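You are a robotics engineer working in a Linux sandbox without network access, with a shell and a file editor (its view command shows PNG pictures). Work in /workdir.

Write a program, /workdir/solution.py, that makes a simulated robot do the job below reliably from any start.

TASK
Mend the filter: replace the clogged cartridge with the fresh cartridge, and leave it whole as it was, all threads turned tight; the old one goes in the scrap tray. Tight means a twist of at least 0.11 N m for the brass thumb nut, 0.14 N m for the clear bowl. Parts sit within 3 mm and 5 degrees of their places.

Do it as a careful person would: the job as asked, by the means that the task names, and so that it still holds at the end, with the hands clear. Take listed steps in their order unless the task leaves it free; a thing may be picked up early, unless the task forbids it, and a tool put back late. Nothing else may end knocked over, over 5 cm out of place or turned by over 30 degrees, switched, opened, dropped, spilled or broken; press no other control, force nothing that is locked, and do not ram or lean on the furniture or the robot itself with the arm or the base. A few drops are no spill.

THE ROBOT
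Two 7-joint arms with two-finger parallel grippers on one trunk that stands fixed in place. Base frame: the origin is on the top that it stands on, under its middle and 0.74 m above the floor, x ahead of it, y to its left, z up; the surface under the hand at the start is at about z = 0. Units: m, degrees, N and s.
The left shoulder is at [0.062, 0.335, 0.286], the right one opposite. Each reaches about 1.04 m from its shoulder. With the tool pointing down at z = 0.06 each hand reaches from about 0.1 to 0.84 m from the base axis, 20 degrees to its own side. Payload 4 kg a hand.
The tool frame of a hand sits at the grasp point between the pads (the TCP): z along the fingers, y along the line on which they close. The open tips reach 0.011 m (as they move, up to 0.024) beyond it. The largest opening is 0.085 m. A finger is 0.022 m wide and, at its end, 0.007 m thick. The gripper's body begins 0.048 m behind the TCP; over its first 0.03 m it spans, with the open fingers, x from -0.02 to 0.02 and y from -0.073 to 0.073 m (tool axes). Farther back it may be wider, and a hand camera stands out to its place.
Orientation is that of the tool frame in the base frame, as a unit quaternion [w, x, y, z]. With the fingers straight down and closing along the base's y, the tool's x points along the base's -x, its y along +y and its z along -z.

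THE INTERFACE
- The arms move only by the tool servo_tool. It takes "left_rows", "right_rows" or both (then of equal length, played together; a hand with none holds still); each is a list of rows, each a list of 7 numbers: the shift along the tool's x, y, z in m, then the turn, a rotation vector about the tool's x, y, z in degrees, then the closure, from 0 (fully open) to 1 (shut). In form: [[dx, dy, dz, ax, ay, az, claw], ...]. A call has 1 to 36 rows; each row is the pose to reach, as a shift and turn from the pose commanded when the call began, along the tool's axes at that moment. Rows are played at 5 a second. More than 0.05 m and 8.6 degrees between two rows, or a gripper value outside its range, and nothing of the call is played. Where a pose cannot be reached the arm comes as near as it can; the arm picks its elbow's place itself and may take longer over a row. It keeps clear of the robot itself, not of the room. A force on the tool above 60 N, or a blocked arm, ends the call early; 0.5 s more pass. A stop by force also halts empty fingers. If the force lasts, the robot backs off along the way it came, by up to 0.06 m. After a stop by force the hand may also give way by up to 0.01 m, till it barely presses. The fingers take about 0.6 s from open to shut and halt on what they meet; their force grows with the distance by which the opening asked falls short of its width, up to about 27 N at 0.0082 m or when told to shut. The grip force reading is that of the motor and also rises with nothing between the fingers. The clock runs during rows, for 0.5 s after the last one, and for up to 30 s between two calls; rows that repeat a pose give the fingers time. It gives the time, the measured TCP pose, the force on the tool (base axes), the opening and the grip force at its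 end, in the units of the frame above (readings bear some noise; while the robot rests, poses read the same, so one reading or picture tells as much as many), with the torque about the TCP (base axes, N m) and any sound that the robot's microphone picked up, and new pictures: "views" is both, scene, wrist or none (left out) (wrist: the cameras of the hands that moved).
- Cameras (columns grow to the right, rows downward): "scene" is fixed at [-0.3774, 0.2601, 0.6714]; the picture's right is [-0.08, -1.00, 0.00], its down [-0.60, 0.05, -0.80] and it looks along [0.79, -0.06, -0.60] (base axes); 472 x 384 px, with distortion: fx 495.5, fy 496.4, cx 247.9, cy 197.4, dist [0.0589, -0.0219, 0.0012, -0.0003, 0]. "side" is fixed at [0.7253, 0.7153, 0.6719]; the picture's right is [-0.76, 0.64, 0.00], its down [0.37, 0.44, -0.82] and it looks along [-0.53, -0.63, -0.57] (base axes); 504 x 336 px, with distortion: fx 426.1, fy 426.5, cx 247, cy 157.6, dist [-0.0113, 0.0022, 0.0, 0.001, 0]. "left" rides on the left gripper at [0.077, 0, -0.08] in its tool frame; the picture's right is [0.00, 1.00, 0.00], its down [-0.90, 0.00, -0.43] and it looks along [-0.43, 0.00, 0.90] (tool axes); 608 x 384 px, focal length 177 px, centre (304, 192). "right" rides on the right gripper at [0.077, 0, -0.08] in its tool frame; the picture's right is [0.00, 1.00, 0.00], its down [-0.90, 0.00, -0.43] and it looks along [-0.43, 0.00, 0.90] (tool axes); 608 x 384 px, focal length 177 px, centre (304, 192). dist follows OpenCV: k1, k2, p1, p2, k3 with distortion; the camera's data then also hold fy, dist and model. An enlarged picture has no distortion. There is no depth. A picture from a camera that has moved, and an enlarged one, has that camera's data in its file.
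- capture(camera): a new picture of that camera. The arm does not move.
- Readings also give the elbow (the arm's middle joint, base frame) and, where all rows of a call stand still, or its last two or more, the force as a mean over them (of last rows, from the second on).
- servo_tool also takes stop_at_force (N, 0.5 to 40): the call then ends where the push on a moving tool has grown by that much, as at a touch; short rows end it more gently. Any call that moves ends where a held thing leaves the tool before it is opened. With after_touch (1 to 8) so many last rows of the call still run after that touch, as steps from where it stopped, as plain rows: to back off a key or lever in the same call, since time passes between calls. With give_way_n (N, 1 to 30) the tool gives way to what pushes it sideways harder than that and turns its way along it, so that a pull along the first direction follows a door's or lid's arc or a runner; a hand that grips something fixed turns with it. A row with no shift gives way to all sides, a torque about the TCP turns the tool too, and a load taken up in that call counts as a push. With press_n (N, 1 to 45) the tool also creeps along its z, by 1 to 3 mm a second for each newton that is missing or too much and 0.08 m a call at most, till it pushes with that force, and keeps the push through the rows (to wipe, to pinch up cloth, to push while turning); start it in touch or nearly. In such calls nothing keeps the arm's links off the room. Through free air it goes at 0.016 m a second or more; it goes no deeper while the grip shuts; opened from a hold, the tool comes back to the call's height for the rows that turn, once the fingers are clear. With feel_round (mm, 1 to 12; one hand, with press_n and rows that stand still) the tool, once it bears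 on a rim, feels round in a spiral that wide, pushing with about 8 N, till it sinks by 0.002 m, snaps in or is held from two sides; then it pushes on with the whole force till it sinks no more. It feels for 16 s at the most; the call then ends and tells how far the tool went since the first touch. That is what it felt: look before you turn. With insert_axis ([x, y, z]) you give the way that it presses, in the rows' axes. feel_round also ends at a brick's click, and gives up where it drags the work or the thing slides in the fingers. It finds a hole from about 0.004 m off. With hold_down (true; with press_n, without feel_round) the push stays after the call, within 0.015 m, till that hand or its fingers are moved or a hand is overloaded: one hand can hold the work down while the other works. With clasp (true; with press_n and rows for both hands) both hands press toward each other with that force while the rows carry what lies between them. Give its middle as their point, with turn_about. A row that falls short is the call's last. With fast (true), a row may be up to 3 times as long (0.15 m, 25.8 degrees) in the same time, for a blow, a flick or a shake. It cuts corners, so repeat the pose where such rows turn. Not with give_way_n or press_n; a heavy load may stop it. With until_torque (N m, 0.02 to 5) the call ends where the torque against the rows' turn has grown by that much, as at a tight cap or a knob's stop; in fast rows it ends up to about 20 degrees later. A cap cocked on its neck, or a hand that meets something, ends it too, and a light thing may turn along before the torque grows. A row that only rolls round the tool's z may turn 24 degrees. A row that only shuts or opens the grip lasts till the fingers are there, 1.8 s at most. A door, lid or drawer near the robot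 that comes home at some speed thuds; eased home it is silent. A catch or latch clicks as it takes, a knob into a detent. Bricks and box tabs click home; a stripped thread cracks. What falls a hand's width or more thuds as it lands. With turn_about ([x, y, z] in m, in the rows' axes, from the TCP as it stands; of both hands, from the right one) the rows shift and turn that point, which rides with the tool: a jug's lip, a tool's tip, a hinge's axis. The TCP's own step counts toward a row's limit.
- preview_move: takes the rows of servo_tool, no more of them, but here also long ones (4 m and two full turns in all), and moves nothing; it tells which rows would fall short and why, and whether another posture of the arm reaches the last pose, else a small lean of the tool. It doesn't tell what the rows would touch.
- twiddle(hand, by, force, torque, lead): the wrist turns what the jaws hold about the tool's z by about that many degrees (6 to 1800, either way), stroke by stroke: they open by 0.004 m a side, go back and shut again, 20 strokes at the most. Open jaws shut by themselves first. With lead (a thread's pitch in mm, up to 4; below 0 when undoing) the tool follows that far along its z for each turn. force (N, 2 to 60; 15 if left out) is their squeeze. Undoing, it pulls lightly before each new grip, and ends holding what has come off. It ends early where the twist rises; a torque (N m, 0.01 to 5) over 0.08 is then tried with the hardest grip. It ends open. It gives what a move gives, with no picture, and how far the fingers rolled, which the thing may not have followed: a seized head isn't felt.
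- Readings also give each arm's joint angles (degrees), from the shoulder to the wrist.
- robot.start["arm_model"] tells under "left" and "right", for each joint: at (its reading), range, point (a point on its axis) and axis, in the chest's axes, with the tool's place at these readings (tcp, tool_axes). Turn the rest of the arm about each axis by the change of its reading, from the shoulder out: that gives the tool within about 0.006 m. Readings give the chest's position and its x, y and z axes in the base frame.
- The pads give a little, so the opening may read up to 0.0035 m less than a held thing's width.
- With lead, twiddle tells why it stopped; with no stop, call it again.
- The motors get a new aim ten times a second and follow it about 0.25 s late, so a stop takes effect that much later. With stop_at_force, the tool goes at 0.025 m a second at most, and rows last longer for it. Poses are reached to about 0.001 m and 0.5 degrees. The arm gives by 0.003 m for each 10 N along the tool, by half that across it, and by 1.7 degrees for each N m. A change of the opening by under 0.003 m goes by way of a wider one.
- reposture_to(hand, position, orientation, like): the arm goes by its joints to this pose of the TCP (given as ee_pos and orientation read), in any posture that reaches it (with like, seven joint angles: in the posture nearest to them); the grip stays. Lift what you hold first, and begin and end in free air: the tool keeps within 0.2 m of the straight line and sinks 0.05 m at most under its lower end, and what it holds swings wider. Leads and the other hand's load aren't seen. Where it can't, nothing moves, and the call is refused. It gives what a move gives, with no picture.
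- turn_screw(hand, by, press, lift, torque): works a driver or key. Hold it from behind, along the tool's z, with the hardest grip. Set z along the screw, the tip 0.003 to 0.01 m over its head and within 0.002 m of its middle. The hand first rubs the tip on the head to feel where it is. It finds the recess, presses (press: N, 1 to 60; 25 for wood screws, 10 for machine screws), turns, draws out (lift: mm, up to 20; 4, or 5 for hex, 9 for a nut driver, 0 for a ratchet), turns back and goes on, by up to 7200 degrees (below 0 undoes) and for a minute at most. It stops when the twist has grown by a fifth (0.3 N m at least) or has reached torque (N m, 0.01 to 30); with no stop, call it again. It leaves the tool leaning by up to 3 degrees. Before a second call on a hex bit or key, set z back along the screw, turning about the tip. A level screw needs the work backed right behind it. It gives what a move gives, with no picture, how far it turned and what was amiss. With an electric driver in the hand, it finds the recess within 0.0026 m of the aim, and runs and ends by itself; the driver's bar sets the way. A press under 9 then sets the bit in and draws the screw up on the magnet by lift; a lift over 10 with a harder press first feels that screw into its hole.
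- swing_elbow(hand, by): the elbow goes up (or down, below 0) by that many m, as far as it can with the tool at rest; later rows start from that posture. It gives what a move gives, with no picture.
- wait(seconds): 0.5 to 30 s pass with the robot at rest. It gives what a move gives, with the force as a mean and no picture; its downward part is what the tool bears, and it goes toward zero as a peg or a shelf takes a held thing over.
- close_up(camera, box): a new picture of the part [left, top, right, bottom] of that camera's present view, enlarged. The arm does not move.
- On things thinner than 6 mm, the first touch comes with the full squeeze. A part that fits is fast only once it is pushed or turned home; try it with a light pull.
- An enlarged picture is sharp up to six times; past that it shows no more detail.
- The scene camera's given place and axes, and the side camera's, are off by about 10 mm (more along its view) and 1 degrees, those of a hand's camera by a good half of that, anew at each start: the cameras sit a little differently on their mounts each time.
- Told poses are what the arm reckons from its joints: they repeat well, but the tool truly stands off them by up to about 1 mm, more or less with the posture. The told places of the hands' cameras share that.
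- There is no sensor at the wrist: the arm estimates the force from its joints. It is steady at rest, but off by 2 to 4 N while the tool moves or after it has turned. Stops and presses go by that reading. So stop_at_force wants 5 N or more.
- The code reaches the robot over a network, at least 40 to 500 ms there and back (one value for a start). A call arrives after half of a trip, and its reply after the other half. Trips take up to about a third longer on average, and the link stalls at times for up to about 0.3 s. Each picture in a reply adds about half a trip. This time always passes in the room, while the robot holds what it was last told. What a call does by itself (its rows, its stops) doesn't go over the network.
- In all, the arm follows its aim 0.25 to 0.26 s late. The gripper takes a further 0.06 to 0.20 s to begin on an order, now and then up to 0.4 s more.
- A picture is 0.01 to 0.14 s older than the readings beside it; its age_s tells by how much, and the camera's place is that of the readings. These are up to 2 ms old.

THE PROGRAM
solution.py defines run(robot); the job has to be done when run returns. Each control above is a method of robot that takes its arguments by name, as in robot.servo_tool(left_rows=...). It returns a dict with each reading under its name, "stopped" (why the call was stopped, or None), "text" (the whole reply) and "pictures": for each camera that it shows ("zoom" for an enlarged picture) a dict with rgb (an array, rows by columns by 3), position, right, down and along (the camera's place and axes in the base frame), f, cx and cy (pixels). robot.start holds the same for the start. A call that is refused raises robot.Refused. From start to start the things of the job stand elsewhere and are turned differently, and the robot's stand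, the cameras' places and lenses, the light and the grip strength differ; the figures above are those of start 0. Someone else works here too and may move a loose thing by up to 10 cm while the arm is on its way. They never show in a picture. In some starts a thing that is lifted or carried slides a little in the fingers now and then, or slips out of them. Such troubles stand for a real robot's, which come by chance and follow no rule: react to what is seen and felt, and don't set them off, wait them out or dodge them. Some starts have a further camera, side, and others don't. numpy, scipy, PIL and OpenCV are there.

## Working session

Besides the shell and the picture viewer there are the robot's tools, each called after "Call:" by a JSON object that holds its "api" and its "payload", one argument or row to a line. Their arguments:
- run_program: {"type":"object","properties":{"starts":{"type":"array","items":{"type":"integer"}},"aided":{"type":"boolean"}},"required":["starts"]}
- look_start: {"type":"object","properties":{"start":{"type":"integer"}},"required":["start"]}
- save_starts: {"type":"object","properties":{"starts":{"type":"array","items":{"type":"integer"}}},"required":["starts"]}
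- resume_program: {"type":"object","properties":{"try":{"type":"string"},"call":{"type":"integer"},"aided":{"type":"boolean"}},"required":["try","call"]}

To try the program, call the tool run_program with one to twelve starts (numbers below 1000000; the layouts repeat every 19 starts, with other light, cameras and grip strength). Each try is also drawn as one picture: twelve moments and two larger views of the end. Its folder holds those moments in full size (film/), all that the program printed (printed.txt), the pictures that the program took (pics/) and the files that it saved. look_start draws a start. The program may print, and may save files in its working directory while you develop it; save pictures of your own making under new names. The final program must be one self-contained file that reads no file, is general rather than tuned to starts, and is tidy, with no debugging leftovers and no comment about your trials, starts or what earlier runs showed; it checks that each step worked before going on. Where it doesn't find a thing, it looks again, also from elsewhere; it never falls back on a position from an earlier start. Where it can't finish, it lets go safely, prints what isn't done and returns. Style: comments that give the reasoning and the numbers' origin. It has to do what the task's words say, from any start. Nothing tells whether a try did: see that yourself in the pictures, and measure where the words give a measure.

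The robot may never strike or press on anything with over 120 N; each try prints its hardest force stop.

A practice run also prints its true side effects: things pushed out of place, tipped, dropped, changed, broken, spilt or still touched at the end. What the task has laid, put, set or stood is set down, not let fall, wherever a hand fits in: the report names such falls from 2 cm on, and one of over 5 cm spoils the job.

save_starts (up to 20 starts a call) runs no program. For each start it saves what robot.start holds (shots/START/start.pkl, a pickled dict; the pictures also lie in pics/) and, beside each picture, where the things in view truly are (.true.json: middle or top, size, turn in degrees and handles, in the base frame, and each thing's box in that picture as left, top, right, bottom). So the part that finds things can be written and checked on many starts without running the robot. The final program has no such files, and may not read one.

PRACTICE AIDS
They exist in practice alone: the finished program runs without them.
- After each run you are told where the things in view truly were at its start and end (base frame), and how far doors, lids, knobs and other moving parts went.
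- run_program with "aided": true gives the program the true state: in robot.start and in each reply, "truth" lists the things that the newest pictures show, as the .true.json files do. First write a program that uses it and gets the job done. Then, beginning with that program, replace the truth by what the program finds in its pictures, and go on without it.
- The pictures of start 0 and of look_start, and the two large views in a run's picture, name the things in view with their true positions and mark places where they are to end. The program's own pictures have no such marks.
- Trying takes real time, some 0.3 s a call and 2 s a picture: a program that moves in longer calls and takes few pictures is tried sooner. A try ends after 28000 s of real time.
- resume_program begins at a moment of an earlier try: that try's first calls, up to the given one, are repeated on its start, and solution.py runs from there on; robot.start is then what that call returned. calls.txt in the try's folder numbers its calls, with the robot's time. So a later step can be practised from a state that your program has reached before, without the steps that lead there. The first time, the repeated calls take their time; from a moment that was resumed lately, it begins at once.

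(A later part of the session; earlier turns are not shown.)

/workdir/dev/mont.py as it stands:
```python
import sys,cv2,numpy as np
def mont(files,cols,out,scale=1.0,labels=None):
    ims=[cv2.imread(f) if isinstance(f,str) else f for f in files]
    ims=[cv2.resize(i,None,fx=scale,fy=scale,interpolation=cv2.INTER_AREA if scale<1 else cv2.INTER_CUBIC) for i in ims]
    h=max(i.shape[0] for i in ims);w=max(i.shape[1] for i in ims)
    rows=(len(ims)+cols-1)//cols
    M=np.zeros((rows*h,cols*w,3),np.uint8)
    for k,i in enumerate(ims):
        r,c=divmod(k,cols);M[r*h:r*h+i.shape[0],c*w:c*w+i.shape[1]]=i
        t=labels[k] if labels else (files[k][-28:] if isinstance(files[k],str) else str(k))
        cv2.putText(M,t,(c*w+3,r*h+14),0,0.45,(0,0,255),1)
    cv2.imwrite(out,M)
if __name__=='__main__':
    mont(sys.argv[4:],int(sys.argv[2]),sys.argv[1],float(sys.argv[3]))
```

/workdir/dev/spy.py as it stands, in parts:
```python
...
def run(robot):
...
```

Call:
{"api": "run_program", "payload": {
  "starts": [1,2,3,7,8,10,12,13,15,17],
  "aided": true
}}

```text
start 1: the program ran to its end; ended at 515 s after 332 calls; force stops 0; side effects: none; picture: runs/012_start1/film.png
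truly, at the start (base frame, m): fresh cartridge middle [0.096, 0.011, 0.026], turned -60.0 degrees; brass thumb nut middle [0.223, 0.074, 0.106], turned -135.0 degrees; clear bowl middle [0.223, 0.074, 0.087], turned -135.0 degrees; clogged cartridge middle [0.223, 0.074, 0.072], turned -135.0 degrees; scrap tray top [0.407, 0.244, 0.004], turned -135.0 degrees; leaflet middle [0.412, -0.109, 0.133], turned -137.0 degrees; scrap tray middle [0.407, 0.244, 0.02], turned -135.0 degrees
truly, at the end (base frame, m): fresh cartridge middle [0.222, 0.074, 0.072], turned 136.0 degrees; brass thumb nut middle [0.223, 0.074, 0.106], turned -162.0 degrees; clear bowl middle [0.223, 0.074, 0.087], turned -77.0 degrees; clogged cartridge middle [0.391, 0.219, 0.03], turned -144.0 degrees; scrap tray top [0.407, 0.244, 0.004], turned -135.0 degrees; leaflet middle [0.412, -0.109, 0.133], turned -137.0 degrees; scrap tray middle [0.407, 0.244, 0.02], turned -135.0 degrees

start 2: the program ran to its end; ended at 603 s after 345 calls; force stops 0; side effects: none; picture: runs/012_start2/film.png
truly, at the start (base frame, m): fresh cartridge middle [0.212, 0.01, 0.026], turned -160.0 degrees; brass thumb nut middle [0.205, 0.11, 0.106], turned -90.0 degrees; clear bowl middle [0.205, 0.11, 0.087], turned -90.0 degrees; clogged cartridge middle [0.205, 0.11, 0.072], turned -90.0 degrees; scrap tray top [0.215, 0.36, 0.004], turned -90.0 degrees; leaflet middle [0.471, 0.089, 0.133], turned -77.0 degrees; scrap tray middle [0.215, 0.36, 0.02], turned -90.0 degrees
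truly, at the end (base frame, m): fresh cartridge middle [0.204, 0.11, 0.072], turned 110.0 degrees; brass thumb nut middle [0.205, 0.11, 0.106], turned -30.0 degrees; clear bowl middle [0.205, 0.11, 0.087], turned -160.0 degrees; clogged cartridge middle [0.209, 0.33, 0.03], turned -85.0 degrees; scrap tray top [0.215, 0.36, 0.004], turned -90.0 degrees; leaflet middle [0.471, 0.089, 0.133], turned -77.0 degrees; scrap tray middle [0.215, 0.36, 0.02], turned -90.0 degrees

start 3: the program ran to its end; ended at 224 s after 148 calls; force stops 0; side effects: none; picture: runs/012_start3/film.png
truly, at the start (base frame, m): fresh cartridge middle [0.075, 0.112, 0.026], turned 133.0 degrees; brass thumb nut middle [0.223, 0.074, 0.106], turned -135.0 degrees; clear bowl middle [0.223, 0.074, 0.087], turned -135.0 degrees; clogged cartridge middle [0.223, 0.074, 0.072], turned -135.0 degrees; scrap tray top [0.407, 0.244, 0.004], turned -135.0 degrees; leaflet middle [0.419, -0.083, 0.133], turned -117.0 degrees; scrap tray middle [0.407, 0.244, 0.02], turned -135.0 degrees
truly, at the end (base frame, m): fresh cartridge middle [0.075, 0.112, 0.026], turned 133.0 degrees; brass thumb nut middle [0.237, -0.011, 0.008], turned 97.0 degrees; clear bowl middle [0.135, -0.241, 0.027], turned 103.0 degrees; clogged cartridge middle [0.223, 0.074, 0.072], turned -135.0 degrees; scrap tray top [0.407, 0.244, 0.004], turned -135.0 degrees; leaflet middle [0.42, -0.083, 0.133], turned -117.0 degrees; scrap tray middle [0.407, 0.244, 0.02], turned -135.0 degrees

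start 7: the program ran to its end; ended at 483 s after 329 calls; force stops 0; side effects: none; picture: runs/012_start7/film.png
truly, at the start (base frame, m): fresh cartridge middle [0.037, 0.081, 0.026], turned 135.0 degrees; brass thumb nut middle [0.223, 0.074, 0.106], turned -135.0 degrees; clear bowl middle [0.223, 0.074, 0.087], turned -135.0 degrees; clogged cartridge middle [0.223, 0.074, 0.072], turned -135.0 degrees; scrap tray top [0.407, 0.244, 0.004], turned -135.0 degrees; leaflet middle [0.418, -0.106, 0.133], turned -137.0 degrees; scrap tray middle [0.407, 0.244, 0.02], turned -135.0 degrees
truly, at the end (base frame, m): fresh cartridge middle [0.223, 0.073, 0.072], turned -177.0 degrees; brass thumb nut middle [0.223, 0.074, 0.106], turned -168.0 degrees; clear bowl middle [0.223, 0.074, 0.087], turned -77.0 degrees; clogged cartridge middle [0.391, 0.219, 0.03], turned -144.0 degrees; scrap tray top [0.407, 0.244, 0.004], turned -135.0 degrees; leaflet middle [0.418, -0.106, 0.133], turned -137.0 degrees; scrap tray middle [0.407, 0.244, 0.02], turned -135.0 degrees

start 8: the program ran to its end; ended at 267 s after 142 calls; force stops 0; side effects: none; picture: runs/012_start8/film.png
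truly, at the start (base frame, m): fresh cartridge middle [0.172, 0.0, 0.026], turned 101.0 degrees; brass thumb nut middle [0.305, 0.11, 0.106], turned -90.0 degrees; clear bowl middle [0.305, 0.11, 0.087], turned -90.0 degrees; clogged cartridge middle [0.305, 0.11, 0.072], turned -90.0 degrees; scrap tray top [0.315, 0.36, 0.004], turned -90.0 degrees; leaflet middle [0.552, 0.039, 0.133], turned -96.0 degrees; scrap tray middle [0.315, 0.36, 0.02], turned -90.0 degrees
truly, at the end (base frame, m): fresh cartridge middle [0.172, 0.0, 0.026], turned 101.0 degrees; brass thumb nut middle [0.376, -0.014, 0.008], turned -140.0 degrees; clear bowl middle [0.169, 0.11, 0.041], turned -20.0 degrees; clogged cartridge middle [0.305, 0.11, 0.072], turned -90.0 degrees; scrap tray top [0.315, 0.36, 0.004], turned -90.0 degrees; leaflet middle [0.552, 0.039, 0.133], turned -96.0 degrees

start 10: the program ran to its end; ended at 300 s after 229 calls; force stops 0; side effects: none; picture: runs/012_start10/film.png
truly, at the start (base frame, m): fresh cartridge middle [0.379, 0.105, 0.026], turned 180.0 degrees; brass thumb nut middle [0.305, 0.11, 0.106], turned -90.0 degrees; clear bowl middle [0.305, 0.11, 0.087], turned -90.0 degrees; clogged cartridge middle [0.305, 0.11, 0.072], turned -90.0 degrees; scrap tray top [0.315, 0.36, 0.004], turned -90.0 degrees; leaflet middle [0.566, 0.023, 0.133], turned -83.0 degrees; scrap tray middle [0.315, 0.36, 0.02], turned -90.0 degrees
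truly, at the end (base frame, m): fresh cartridge middle [0.305, 0.111, 0.072], turned 20.0 degrees; brass thumb nut middle [0.366, -0.002, 0.008], turned -121.0 degrees; clear bowl middle [0.171, 0.11, 0.041], turned -19.0 degrees; clogged cartridge middle [0.304, 0.333, 0.03], turned -81.0 degrees; scrap tray top [0.315, 0.36, 0.004], turned -90.0 degrees; leaflet middle [0.566, 0.023, 0.133], turned -83.0 degrees

start 12: the program ran to its end; ended at 478 s after 290 calls; force stops 0; side effects: none; picture: runs/012_start12/film.png
truly, at the start (base frame, m): fresh cartridge middle [0.215, 0.195, 0.026], turned -156.0 degrees; brass thumb nut middle [0.223, 0.074, 0.106], turned -135.0 degrees; clear bowl middle [0.223, 0.074, 0.087], turned -135.0 degrees; clogged cartridge middle [0.223, 0.074, 0.072], turned -135.0 degrees; scrap tray top [0.407, 0.244, 0.004], turned -135.0 degrees; leaflet middle [0.426, -0.101, 0.133], turned -121.0 degrees; scrap tray middle [0.407, 0.244, 0.02], turned -135.0 degrees
truly, at the end (base frame, m): fresh cartridge middle [0.223, 0.074, 0.072], turned -53.0 degrees; brass thumb nut middle [0.223, 0.074, 0.106], turned -25.0 degrees; clear bowl middle [0.122, -0.283, 0.026], turned 49.0 degrees; clogged cartridge middle [0.392, 0.219, 0.03], turned -144.0 degrees; scrap tray top [0.407, 0.244, 0.004], turned -135.0 degrees; leaflet middle [0.426, -0.101, 0.133], turned -121.0 degrees

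start 13: the program ran to its end; ended at 542 s after 336 calls; force stops 0; side effects: none; picture: runs/012_start13/film.png
truly, at the start (base frame, m): fresh cartridge middle [0.158, -0.007, 0.026], turned 30.0 degrees; brass thumb nut middle [0.223, 0.074, 0.106], turned -135.0 degrees; clear bowl middle [0.223, 0.074, 0.087], turned -135.0 degrees; clogged cartridge middle [0.223, 0.074, 0.072], turned -135.0 degrees; scrap tray top [0.407, 0.244, 0.004], turned -135.0 degrees; leaflet middle [0.415, -0.028, 0.133], turned -138.0 degrees; scrap tray middle [0.407, 0.244, 0.02], turned -135.0 degrees
truly, at the end (base frame, m): fresh cartridge middle [0.223, 0.075, 0.072], turned -124.0 degrees; brass thumb nut middle [0.223, 0.074, 0.106], turned 141.0 degrees; clear bowl middle [0.223, 0.074, 0.087], turned 39.0 degrees; clogged cartridge middle [0.392, 0.218, 0.03], turned -144.0 degrees; scrap tray top [0.407, 0.244, 0.004], turned -135.0 degrees; leaflet middle [0.415, -0.028, 0.133], turned -138.0 degrees; scrap tray middle [0.407, 0.244, 0.02], turned -135.0 degrees

start 15: the program ran to its end; ended at 500 s after 331 calls; force stops 0; side effects: none; picture: runs/012_start15/film.png
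truly, at the start (base frame, m): fresh cartridge middle [0.226, -0.046, 0.026], turned -144.0 degrees; brass thumb nut middle [0.305, 0.11, 0.106], turned -90.0 degrees; clear bowl middle [0.305, 0.11, 0.087], turned -90.0 degrees; clogged cartridge middle [0.305, 0.11, 0.072], turned -90.0 degrees; scrap tray top [0.315, 0.36, 0.004], turned -90.0 degrees; leaflet middle [0.556, 0.12, 0.133], turned -84.0 degrees; scrap tray middle [0.315, 0.36, 0.02], turned -90.0 degrees
truly, at the end (base frame, m): fresh cartridge middle [0.305, 0.111, 0.072], turned 121.0 degrees; brass thumb nut middle [0.305, 0.11, 0.106], turned 96.0 degrees; clear bowl middle [0.305, 0.11, 0.087], turned -2.0 degrees; clogged cartridge middle [0.305, 0.333, 0.03], turned -92.0 degrees; scrap tray top [0.315, 0.36, 0.004], turned -90.0 degrees; leaflet middle [0.556, 0.12, 0.133], turned -84.0 degrees; scrap tray middle [0.315, 0.36, 0.02], turned -90.0 degrees

start 17: the program ran to its end; ended at 269 s after 198 calls; force stops 0; side effects: none; picture: runs/012_start17/film.png
truly, at the start (base frame, m): fresh cartridge middle [0.138, -0.126, 0.026], turned -72.0 degrees; brass thumb nut middle [0.205, -0.09, 0.106], turned -90.0 degrees; clear bowl middle [0.205, -0.09, 0.087], turned -90.0 degrees; clogged cartridge middle [0.205, -0.09, 0.072], turned -90.0 degrees; scrap tray top [0.215, 0.16, 0.004], turned -90.0 degrees; leaflet middle [0.454, -0.171, 0.133], turned -108.0 degrees; scrap tray middle [0.215, 0.16, 0.02], turned -90.0 degrees
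truly, at the end (base frame, m): fresh cartridge middle [0.069, -0.217, 0.017], turned -38.0 degrees; brass thumb nut middle [0.322, -0.021, 0.008], turned 156.0 degrees; clear bowl middle [0.271, -0.209, 0.041], turned -33.0 degrees; clogged cartridge middle [0.196, 0.181, 0.03], turned -60.0 degrees; scrap tray top [0.215, 0.16, 0.004], turned -90.0 degrees; leaflet middle [0.454, -0.171, 0.133], turned -108.0 degrees
```

```bash
cd /workdir; cat > dev/sum0.py <<'E'
import sys,re,numpy as np
for d in sys.argv[1:]:
    print(d); prev=None
    for l in open(d+'/printed.txt'):
        m=re.match(r'INHAND (.*) (\w+) \[(.*)\] tilt (\d+)',l)
        if m:
            v=np.array(m[3].split(),float); t=int(m[4])
            if m[2] in('fixed','gripped'): prev=(np.zeros(3),0)
            if np.abs(v-prev[0]).max()>2.2 or abs(t-prev[1])>2: print('  ',' '.join(l.split()))
            prev=(v,t)
        elif l.strip() and not l.startswith(('foot [0.046, 0.098]','foot [0.104, 0.12]','foot [0.052, 0.133]','PULL 0.000','PULL 0.0\n')): print('  ',l.strip().replace('the twist at the wrist rose to the torque asked for','ok')[:200])
E
python3 dev/sum0.py runs/012_*
```

```text
runs/012_start1
   TW 72.0 ok -163.0 [0.098, 0.114]
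   TW 2.0 ok -162.0 [0.098, 0.114]
   TW 60.0 ok -77.0 [0.046, 0.127]
   TW 1.0 ok -77.0 [0.046, 0.127]
   DONE
runs/012_start10
   INHAND brass thumb nut over [ 9.2 11.9 126. ] tilt 0 o 0.0 t 267.8
   LOST brass thumb nut {'name': 'brass thumb nut', 'centre': [0.366, -0.002, 0.008], 'size': [0.026, 0.026, 0.016], 'yaw': -121.0, 'tilt': 0, 'foot_top_z': [0.0, 0.016]}
   RESTS {'name': 'brass thumb nut', 'centre': [0.366, -0.002, 0.008], 'size': [0.026, 0.026, 0.016], 'yaw': -121.0, 'tilt': 0, 'foot_top_z': [0.0, 0.016]}
runs/012_start12
   INHAND brass thumb nut gripped [-0.5 0.7 -2.3] tilt 14 o 0.026 t 298.2
   foot [0.106, 0.13]
   INHAND brass thumb nut felt [-0.7 -0.2 -2.6] tilt 0 o 0.0256 t 322.9
   TW 79.0 ok -24.0 [0.098, 0.114]
   TW 1.0 ok -25.0 [0.098, 0.114]
   INHAND clear bowl gripped [ 34.7 54.1 116.3] tilt 91 o 0.0 t 470.4
   LOST clear bowl {'name': 'clear bowl', 'centre': [0.122, -0.283, 0.026], 'size': [0.055, 0.055, 0.081], 'yaw': 49.0, 'tilt': 91, 'foot_top_z': [-0.008, 0.06]}
   Traceback (most recent call last):
   File "solution.py", line 183, in run
   fetch(B); mount(B,.119,.052); doup(B); pic('end',F+UP*.08,.06)
   ~~~~~^^^
   File "solution.py", line 153, in fetch
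   a.line(q+UP*S['grip']); a.settle(a.aim_pos,a.aim_axes); a.grip(1); inhand(n,'gripped')
   ~~~~~~^^^^^^^^^^^^^
   File "solution.py", line 96, in inhand
   if a.read('opening')<S['w']-.006: raise Lost(n)
   ^^^^^^^^^^^^^
   <run_path>.Lost: clear bowl
   During handling of the above exception, another exception occurred:
   Traceback (most recent call last):
   File "solution.py", line 228, in run
   _run(s)
   ~~~~^^^
   File "solution.py", line 186, in run
   print('LOST',e,T[str(e)]); robot.wait(seconds=3); a.line(np.array([*a.pos[:2],.3]),claw=0); survey(); print('RESTS',T[str(e)])
   ~~~~~~^^
   File "solution.py", line 99, in survey
   p=np.array([x,-a.side*y,.38]); a.arc(p,a.azimuth(p)-a.side*roll,10,claw=0); pic('survey')
   ~~~~~^^^^^^^^^^^^^^^^^^^^^^^^^^^^^^^^^^^^^^
   File "solution.py", line 68, in arc
   return self.follow(poses, **o)
   ~~~~~~~~~~~^^^^^^^^^^^^
   File "solution.py", line 52, in follow
   if self.servo(rows, **o): return self.reply["stopped"]
   ~~~~~~~~~~^^^^^^^^^^^
   File "solution.py", line 37, in servo
   self.reply = self.robot.servo_tool(**{self.hand + "_rows": rows}, **o)
   ~~~~~~~~~~~~~~~~~~~~~^^^^^^^^^^^^^^^^^^^^^^^^^^^^^^^^^^^^
   File "solution.py", line 202, in g
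   r = f(**k); s.n += 1; s._truth(r)
   ~~~~~~~~~~~~^^
   Refused: row 1 steps farther than a row can; nothing moved
runs/012_start13
   PULL 9.999999999998899e-05
   TW 72.0 ok 142.0 [0.098, 0.114]
   TW 0.0 ok 141.0 [0.098, 0.114]
   TW 72.0 ok 38.0 [0.046, 0.127]
   TW 1.0 ok 39.0 [0.046, 0.127]
   DONE
runs/012_start15
   TW 72.0 ok 99.0 [0.098, 0.114]
   TW 2.0 ok 96.0 [0.098, 0.114]
   TW 71.0 ok -3.0 [0.046, 0.127]
   TW 1.0 ok -2.0 [0.046, 0.127]
   DONE
runs/012_start17
   INHAND fresh cartridge lifted [110.1 -47.6 131.8] tilt 98 o 0.0229 t 241.4
   LOST fresh cartridge {'name': 'fresh cartridge', 'centre': [0.064, -0.22, 0.02], 'size': [0.034, 0.034, 0.052], 'yaw': -33.0, 'tilt': 98, 'foot_top_z': [-0.006, 0.047]}
   RESTS {'name': 'fresh cartridge', 'centre': [0.069, -0.217, 0.017], 'size': [0.034, 0.034, 0.052], 'yaw': -38.0, 'tilt': 90, 'foot_top_z': [-0.005, 0.039]}
   Traceback (most recent call last):
   File "solution.py", line 181, in run
   fetch(W); mount(W,.115,.046); a.grip(claw_for(.055)); a.line(F+UP*.17); pic('over:'+W,F+UP*.09,.04)
   ~~~~~^^^^^^^^^^^^^
   File "solution.py", line 156, in mount
   a.line(np.array([*a.aim_pos[:2],z]),step=.02); inhand(n,'lifted')
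   ~~~~~~^^^^^^^^^^^^
   File "solution.py", line 96, in inhand
   if a.read('opening')<S['w']-.006: raise Lost(n)
   ^^^^^^^^^^^^^
   <run_path>.Lost: fresh cartridge
   During handling of the above exception, another exception occurred:
   Traceback (most recent call last):
   File "solution.py", line 228, in run
   _run(s)
   ~~~~^^^
   File "solution.py", line 189, in run
   for roll in (-120,0,120): a.arc(np.array([*q[:2],.28]),a.azimuth(q)+roll); pic('lost:'+str(e),q,.06)
   ~~~~~^^^^^^^^^^^^^^^^^^^^^^^^^^^^^^^^^^^^^^^^^^
   File "solution.py", line 68, in arc
   return self.follow(poses, **o)
   ~~~~~~~~~~~^^^^^^^^^^^^
   File "solution.py", line 52, in follow
   if self.servo(rows, **o): return self.reply["stopped"]
   ~~~~~~~~~~^^^^^^^^^^^
   File "solution.py", line 37, in servo
   self.reply = self.robot.servo_tool(**{self.hand + "_rows": rows}, **o)
   ~~~~~~~~~~~~~~~~~~~~~^^^^^^^^^^^^^^^^^^^^^^^^^^^^^^^^^^^^
   File "solution.py", line 202, in g
   r = f(**k); s.n += 1; s._truth(r)
   ~~~~~~~~~~~~^^
   Refused: row 1 steps farther than a row can; nothing moved
runs/012_start2
   MOVED late brass thumb nut [0.28  0.221 0.   ] [0.208 0.216 0.   ]
   TW 71.0 ok -29.0 [0.098, 0.114]
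   TW 1.0 ok -30.0 [0.098, 0.114]
   INHAND clear bowl gripped [ 0.3 -1.6 -2.7] tilt 5 o 0.0537 t 489.4
   foot [0.055, 0.141]
   INHAND clear bowl felt [-2.2 0.1 -2.7] tilt 0 o 0.0531 t 530.5
   PULL -0.00010000000000000286
   TW 41.0 ok -158.0 [0.046, 0.127]
   TW 2.0 ok -160.0 [0.046, 0.127]
   DONE
runs/012_start3
   INHAND brass thumb nut carried [ 22.5 43.3 124.3] tilt 0 o 0.0 t 197.5
   LOST brass thumb nut {'name': 'brass thumb nut', 'centre': [0.237, -0.011, 0.008], 'size': [0.026, 0.026, 0.016], 'yaw': 97.0, 'tilt': 0, 'foot_top_z': [0.0, 0.016]}
   RESTS {'name': 'brass thumb nut', 'centre': [0.237, -0.011, 0.008], 'size': [0.026, 0.026, 0.016], 'yaw': 97.0, 'tilt': 0, 'foot_top_z': [0.0, 0.016]}
runs/012_start7
   MOVED late fresh cartridge [0.037 0.081 0.   ] [0.023 0.15  0.   ]
   TW 72.0 ok -167.0 [0.098, 0.114]
   TW 2.0 ok -168.0 [0.098, 0.114]
   TW 41.0 ok -74.0 [0.046, 0.127]
   TW 1.0 ok -77.0 [0.046, 0.127]
   DONE
runs/012_start8
   INHAND brass thumb nut carried [-6.800e+00 -1.000e-01 1.242e+02] tilt 0 o 0.0248 t 228.2
   LOST brass thumb nut {'name': 'brass thumb nut', 'centre': [0.376, -0.014, 0.008], 'size': [0.026, 0.026, 0.016], 'yaw': -140.0, 'tilt': 0, 'foot_top_z': [0.0, 0.016]}
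   RESTS {'name': 'brass thumb nut', 'centre': [0.376, -0.014, 0.008], 'size': [0.026, 0.026, 0.016], 'yaw': -140.0, 'tilt': 0, 'foot_top_z': [0.0, 0.016]}
```

```bash
cd /workdir && cat > dev/events.py <<'E'
import sys,pickle,numpy as np
for d in sys.argv[1:]:
    print(d); S=pickle.load(open(d+'/shots.pkl','rb')); prev={}
    for s in S:
        tcp=np.array(s['read'][s['hand']+'_ee_pos']); gf=s['read'][s['hand']+'_finger_force']
        for n,t in s['truth'].items():
            c=np.array(t['centre']); held=np.linalg.norm(c-tcp)<.05 and gf>8
            if n in prev and not held and np.linalg.norm(c-prev[n][0])>.004:
                print('  ',prev[n][1],'->',s['n'],s['tag'] or s['where'][-50:],n,prev[n][0],'(held)' if prev[n][2] else '','->',c,'tilt',t['tilt'],'tcp',tcp.round(3))
            prev[n]=(c,s['n'],held)
E
python3 dev/events.py runs/011_start9 runs/012_start{2,3,7,8,10,12,17}; grep -hi "sound\|left the\|leav\|short\|thud\|block" runs/01[12]*/log.txt | sed 's/ F=.*el=\[[^]]*\]//' | cut -c1-330
```

```text
runs/011_start9
   71 -> 74 put:clear bowl clear bowl [ 0.323 -0.02   0.053] (held) -> [ 0.333 -0.023  0.042] tilt 4 tcp [ 0.319 -0.02   0.17 ]
   126 -> 128 hand:brass thumb nut:carried brass thumb nut [ 0.205 -0.09   0.132] (held) -> [ 0.37  -0.034  0.013] tilt 90 tcp [ 0.322 -0.159  0.151]
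runs/012_start2
   70 -> 73 put:clear bowl clear bowl [0.322 0.042 0.054] (held) -> [0.332 0.044 0.042] tilt 4 tcp [0.319 0.039 0.169]
   195 -> 197 fetch2:brass thumb nut brass thumb nut [0.28  0.221 0.008]  -> [0.208 0.216 0.008] tilt 1 tcp [0.279 0.221 0.052]
runs/012_start3
   70 -> 73 put:clear bowl clear bowl [ 0.24  -0.06   0.061] (held) -> [ 0.111 -0.27   0.027] tilt 91 tcp [ 0.24 -0.06  0.17]
   73 -> 74 put:clear bowl clear bowl [ 0.111 -0.27   0.027]  -> [ 0.117 -0.263  0.027] tilt 91 tcp [ 0.24 -0.06  0.17]
   74 -> 77 over:brass thumb nut clear bowl [ 0.117 -0.263  0.027]  -> [ 0.135 -0.241  0.027] tilt 91 tcp [0.223 0.074 0.169]
   126 -> 128 hand:brass thumb nut:carried brass thumb nut [0.223 0.074 0.132] (held) -> [ 0.237 -0.011  0.008] tilt 0 tcp [ 0.24  -0.061  0.15 ]
runs/012_start7
   162 -> 164 fetch2:fresh cartridge fresh cartridge [0.037 0.081 0.026]  -> [0.024 0.146 0.026] tilt 0 tcp [0.037 0.08  0.093]
   164 -> 165 fetch2:fresh cartridge fresh cartridge [0.024 0.146 0.026]  -> [0.023 0.15  0.026] tilt 0 tcp [0.037 0.08  0.093]
   165 -> 168 fetch:fresh cartridge fresh cartridge [0.023 0.15  0.026]  -> [0.02  0.165 0.026] tilt 0 tcp [0.02  0.164 0.171]
runs/012_start8
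   117 -> 119 hand:brass thumb nut:carried brass thumb nut [0.304 0.11  0.132] (held) -> [ 0.376 -0.014  0.01 ] tilt 0 tcp [ 0.37 -0.01  0.15]
runs/012_start10
   206 -> 208 hand:brass thumb nut:over brass thumb nut [ 0.368 -0.011  0.133] (held) -> [ 0.366 -0.002  0.008] tilt 0 tcp [0.36  0.012 0.152]
runs/012_start12
   67 -> 70 put:clear bowl clear bowl [ 0.239 -0.061  0.062] (held) -> [ 0.122 -0.282  0.027] tilt 91 tcp [ 0.239 -0.059  0.169]
   132 -> 135 put:brass thumb nut brass thumb nut [ 0.241 -0.06   0.016] (held) -> [ 0.241 -0.064  0.01 ] tilt 14 tcp [ 0.239 -0.06   0.17 ]
runs/012_start17
   136 -> 139 put:brass thumb nut brass thumb nut [ 0.321 -0.02   0.013] (held) -> [ 0.322 -0.021  0.008] tilt 0 tcp [ 0.319 -0.019  0.17 ]
   162 -> 165 put:clogged cartridge clogged cartridge [0.196 0.181 0.067] (held) -> [0.196 0.181 0.03 ] tilt 0 tcp [0.197 0.18  0.219]
   177 -> 179 hand:fresh cartridge:lifted fresh cartridge [ 0.138 -0.126  0.026] (held) -> [ 0.066 -0.215  0.027] tilt 115 tcp [ 0.138 -0.126  0.176]
   179 -> 180 hand:fresh cartridge:lifted fresh cartridge [ 0.066 -0.215  0.027]  -> [ 0.064 -0.22   0.02 ] tilt 98 tcp [ 0.138 -0.126  0.176]
   180 -> 184 survey fresh cartridge [ 0.064 -0.22   0.02 ]  -> [ 0.069 -0.217  0.017] tilt 90 tcp [0.3   0.001 0.38 ]
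127 put>arc 5  t=216.9 p=[0.3215, -0.1588, 0.1511] hd=38 tilt=0.4 stopped in row 5 (left hand): the held thing left the tool; the commanded pose is now the measured one
207 mount>arc 20  t=267.8 p=[0.3602, 0.0123, 0.152] hd=-16 tilt=0.2 heard: thud | stopped in row 8 (right hand): the held thing left the tool; the commanded pose is now the measured one
275 fetch>arc 16  t=461.8 p=[0.1646, -0.2334, 0.1702] hd=-72 tilt=0.2 right hand out of reach, approached as far as the arm can: row 14 (row 14: joint 4 at its end (1 is at the shoulder); short by 0.02 m and 6.0 degrees)
278 fetch>line 2  t=463.5 p=[0.1647, -0.2336, 0.1685] hd=-72 tilt=0.2 right hand out of reach, approached as far as the arm can: row 1 (row 1: joint 4 at its end (1 is at the shoulder); short by 0.023 m and 0.0 degrees)
281 fetch>line 2  t=465.5 p=[0.1659, -0.2333, 0.1659] hd=-73 tilt=0.4 right hand out of reach, approached as far as the arm can: row 1 (row 1: joint 4 at its end (1 is at the shoulder); short by 0.027 m and 0.0 degrees)
282 fetch>settle>line 5  t=466.5 p=[0.1648, -0.2335, 0.1647] hd=-73 tilt=0.4 right hand out of reach, approached as far as the arm can: row 1 (row 1: joint 4 at its end (1 is at the shoulder); short by 0.023 m and 4.0 degrees)
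283 fetch>settle>line 5  t=467.7 p=[0.1646, -0.2335, 0.1634] hd=-73 tilt=0.5 right hand out of reach, approached as far as the arm can: row 1 (row 1: joint 4 at its end (1 is at the shoulder); short by 0.023 m and 4.0 degrees)
284 fetch>settle>line 5  t=468.6 p=[0.1646, -0.2334, 0.1633] hd=-73 tilt=0.5 right hand out of reach, approached as far as the arm can: row 1 (row 1: joint 4 at its end (1 is at the shoulder); short by 0.024 m and 4.0 degrees)
157 put>line 4  t=224.3 p=[0.1949, 0.1818, 0.1193] hd=-48 tilt=0.1 left hand out of reach, approached as far as the arm can: row 3 (row 3: joint 4 at its end (1 is at the shoulder); short by 0.021 m and 0.0 degrees)
160 put>line 11 {'stop_at_force': 7} t=227.7 p=[0.196, 0.1805, 0.0911] hd=-48 tilt=0.5 left hand out of reach, approached as far as the arm can: row 11 (row 11: joint 4 at its end (1 is at the shoulder); short by 0.005 m and 0.0 degrees)
178 mount>line 7  t=241.4 p=[0.1385, -0.1257, 0.1756] hd=-152 tilt=0.1 heard: thud
195 arc 17  t=268.7 p=[0.07, -0.2168, 0.2804] hd=158 tilt=0.4 left hand out of reach, approached as far as the arm can: row 2 (row 2: the arm would meet the other arm; short by 0.0 m and 7.0 degrees)
127 put>arc 7  t=197.5 p=[0.2402, -0.0609, 0.1499] hd=156 tilt=0.5 heard: thud
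118 put>arc 7  t=228.2 p=[0.3701, -0.0103, 0.1502] hd=146 tilt=0.2 heard: thud
121 put>line 4  t=230.5 p=[0.3705, -0.0107, 0.1497] hd=146 tilt=0.1 stopped in row 1 (right hand): the held thing left the tool; the commanded pose is now the measured one
```

```bash
cd /workdir
cat > dev/data.py <<'E'
import pickle,cv2,numpy as np,glob,sys
sys.path.insert(0,'/workdir/dev')
from mont import mont
def load(d):
    S=pickle.load(open(d+'/shots.pkl','rb'))
    for s in S: s['run']=d.split('/')[-1]
    return S
def rgb(s): return cv2.imdecode(np.frombuffer(s['pic']['png'],'u1'),1)
def pic(s): return dict(s['pic'],rgb=rgb(s))
E
python3 - <<'E'
import sys; sys.path.insert(0,'dev')
from data import *
ims=[];L=[]
for d in ('011_start5','012_start13','012_start7','012_start15'):
    S=load('runs/'+d)
    for tag in ('calib','hand:clear bowl:low','hand:clear bowl:over','fetch2:clear bowl','hand:brass thumb nut:over','hand:fresh cartridge:over'):
        s=[s for s in S if s['zoom'] and s['tag']==tag]
        s=s[len(ims)//6%len(s)]
        ims.append(rgb(s)[:,112:496,::-1]); L.append(tag)
mont(ims,6,'/tmp/a.png',0.75,L)
E
```

```text
(no output)
```

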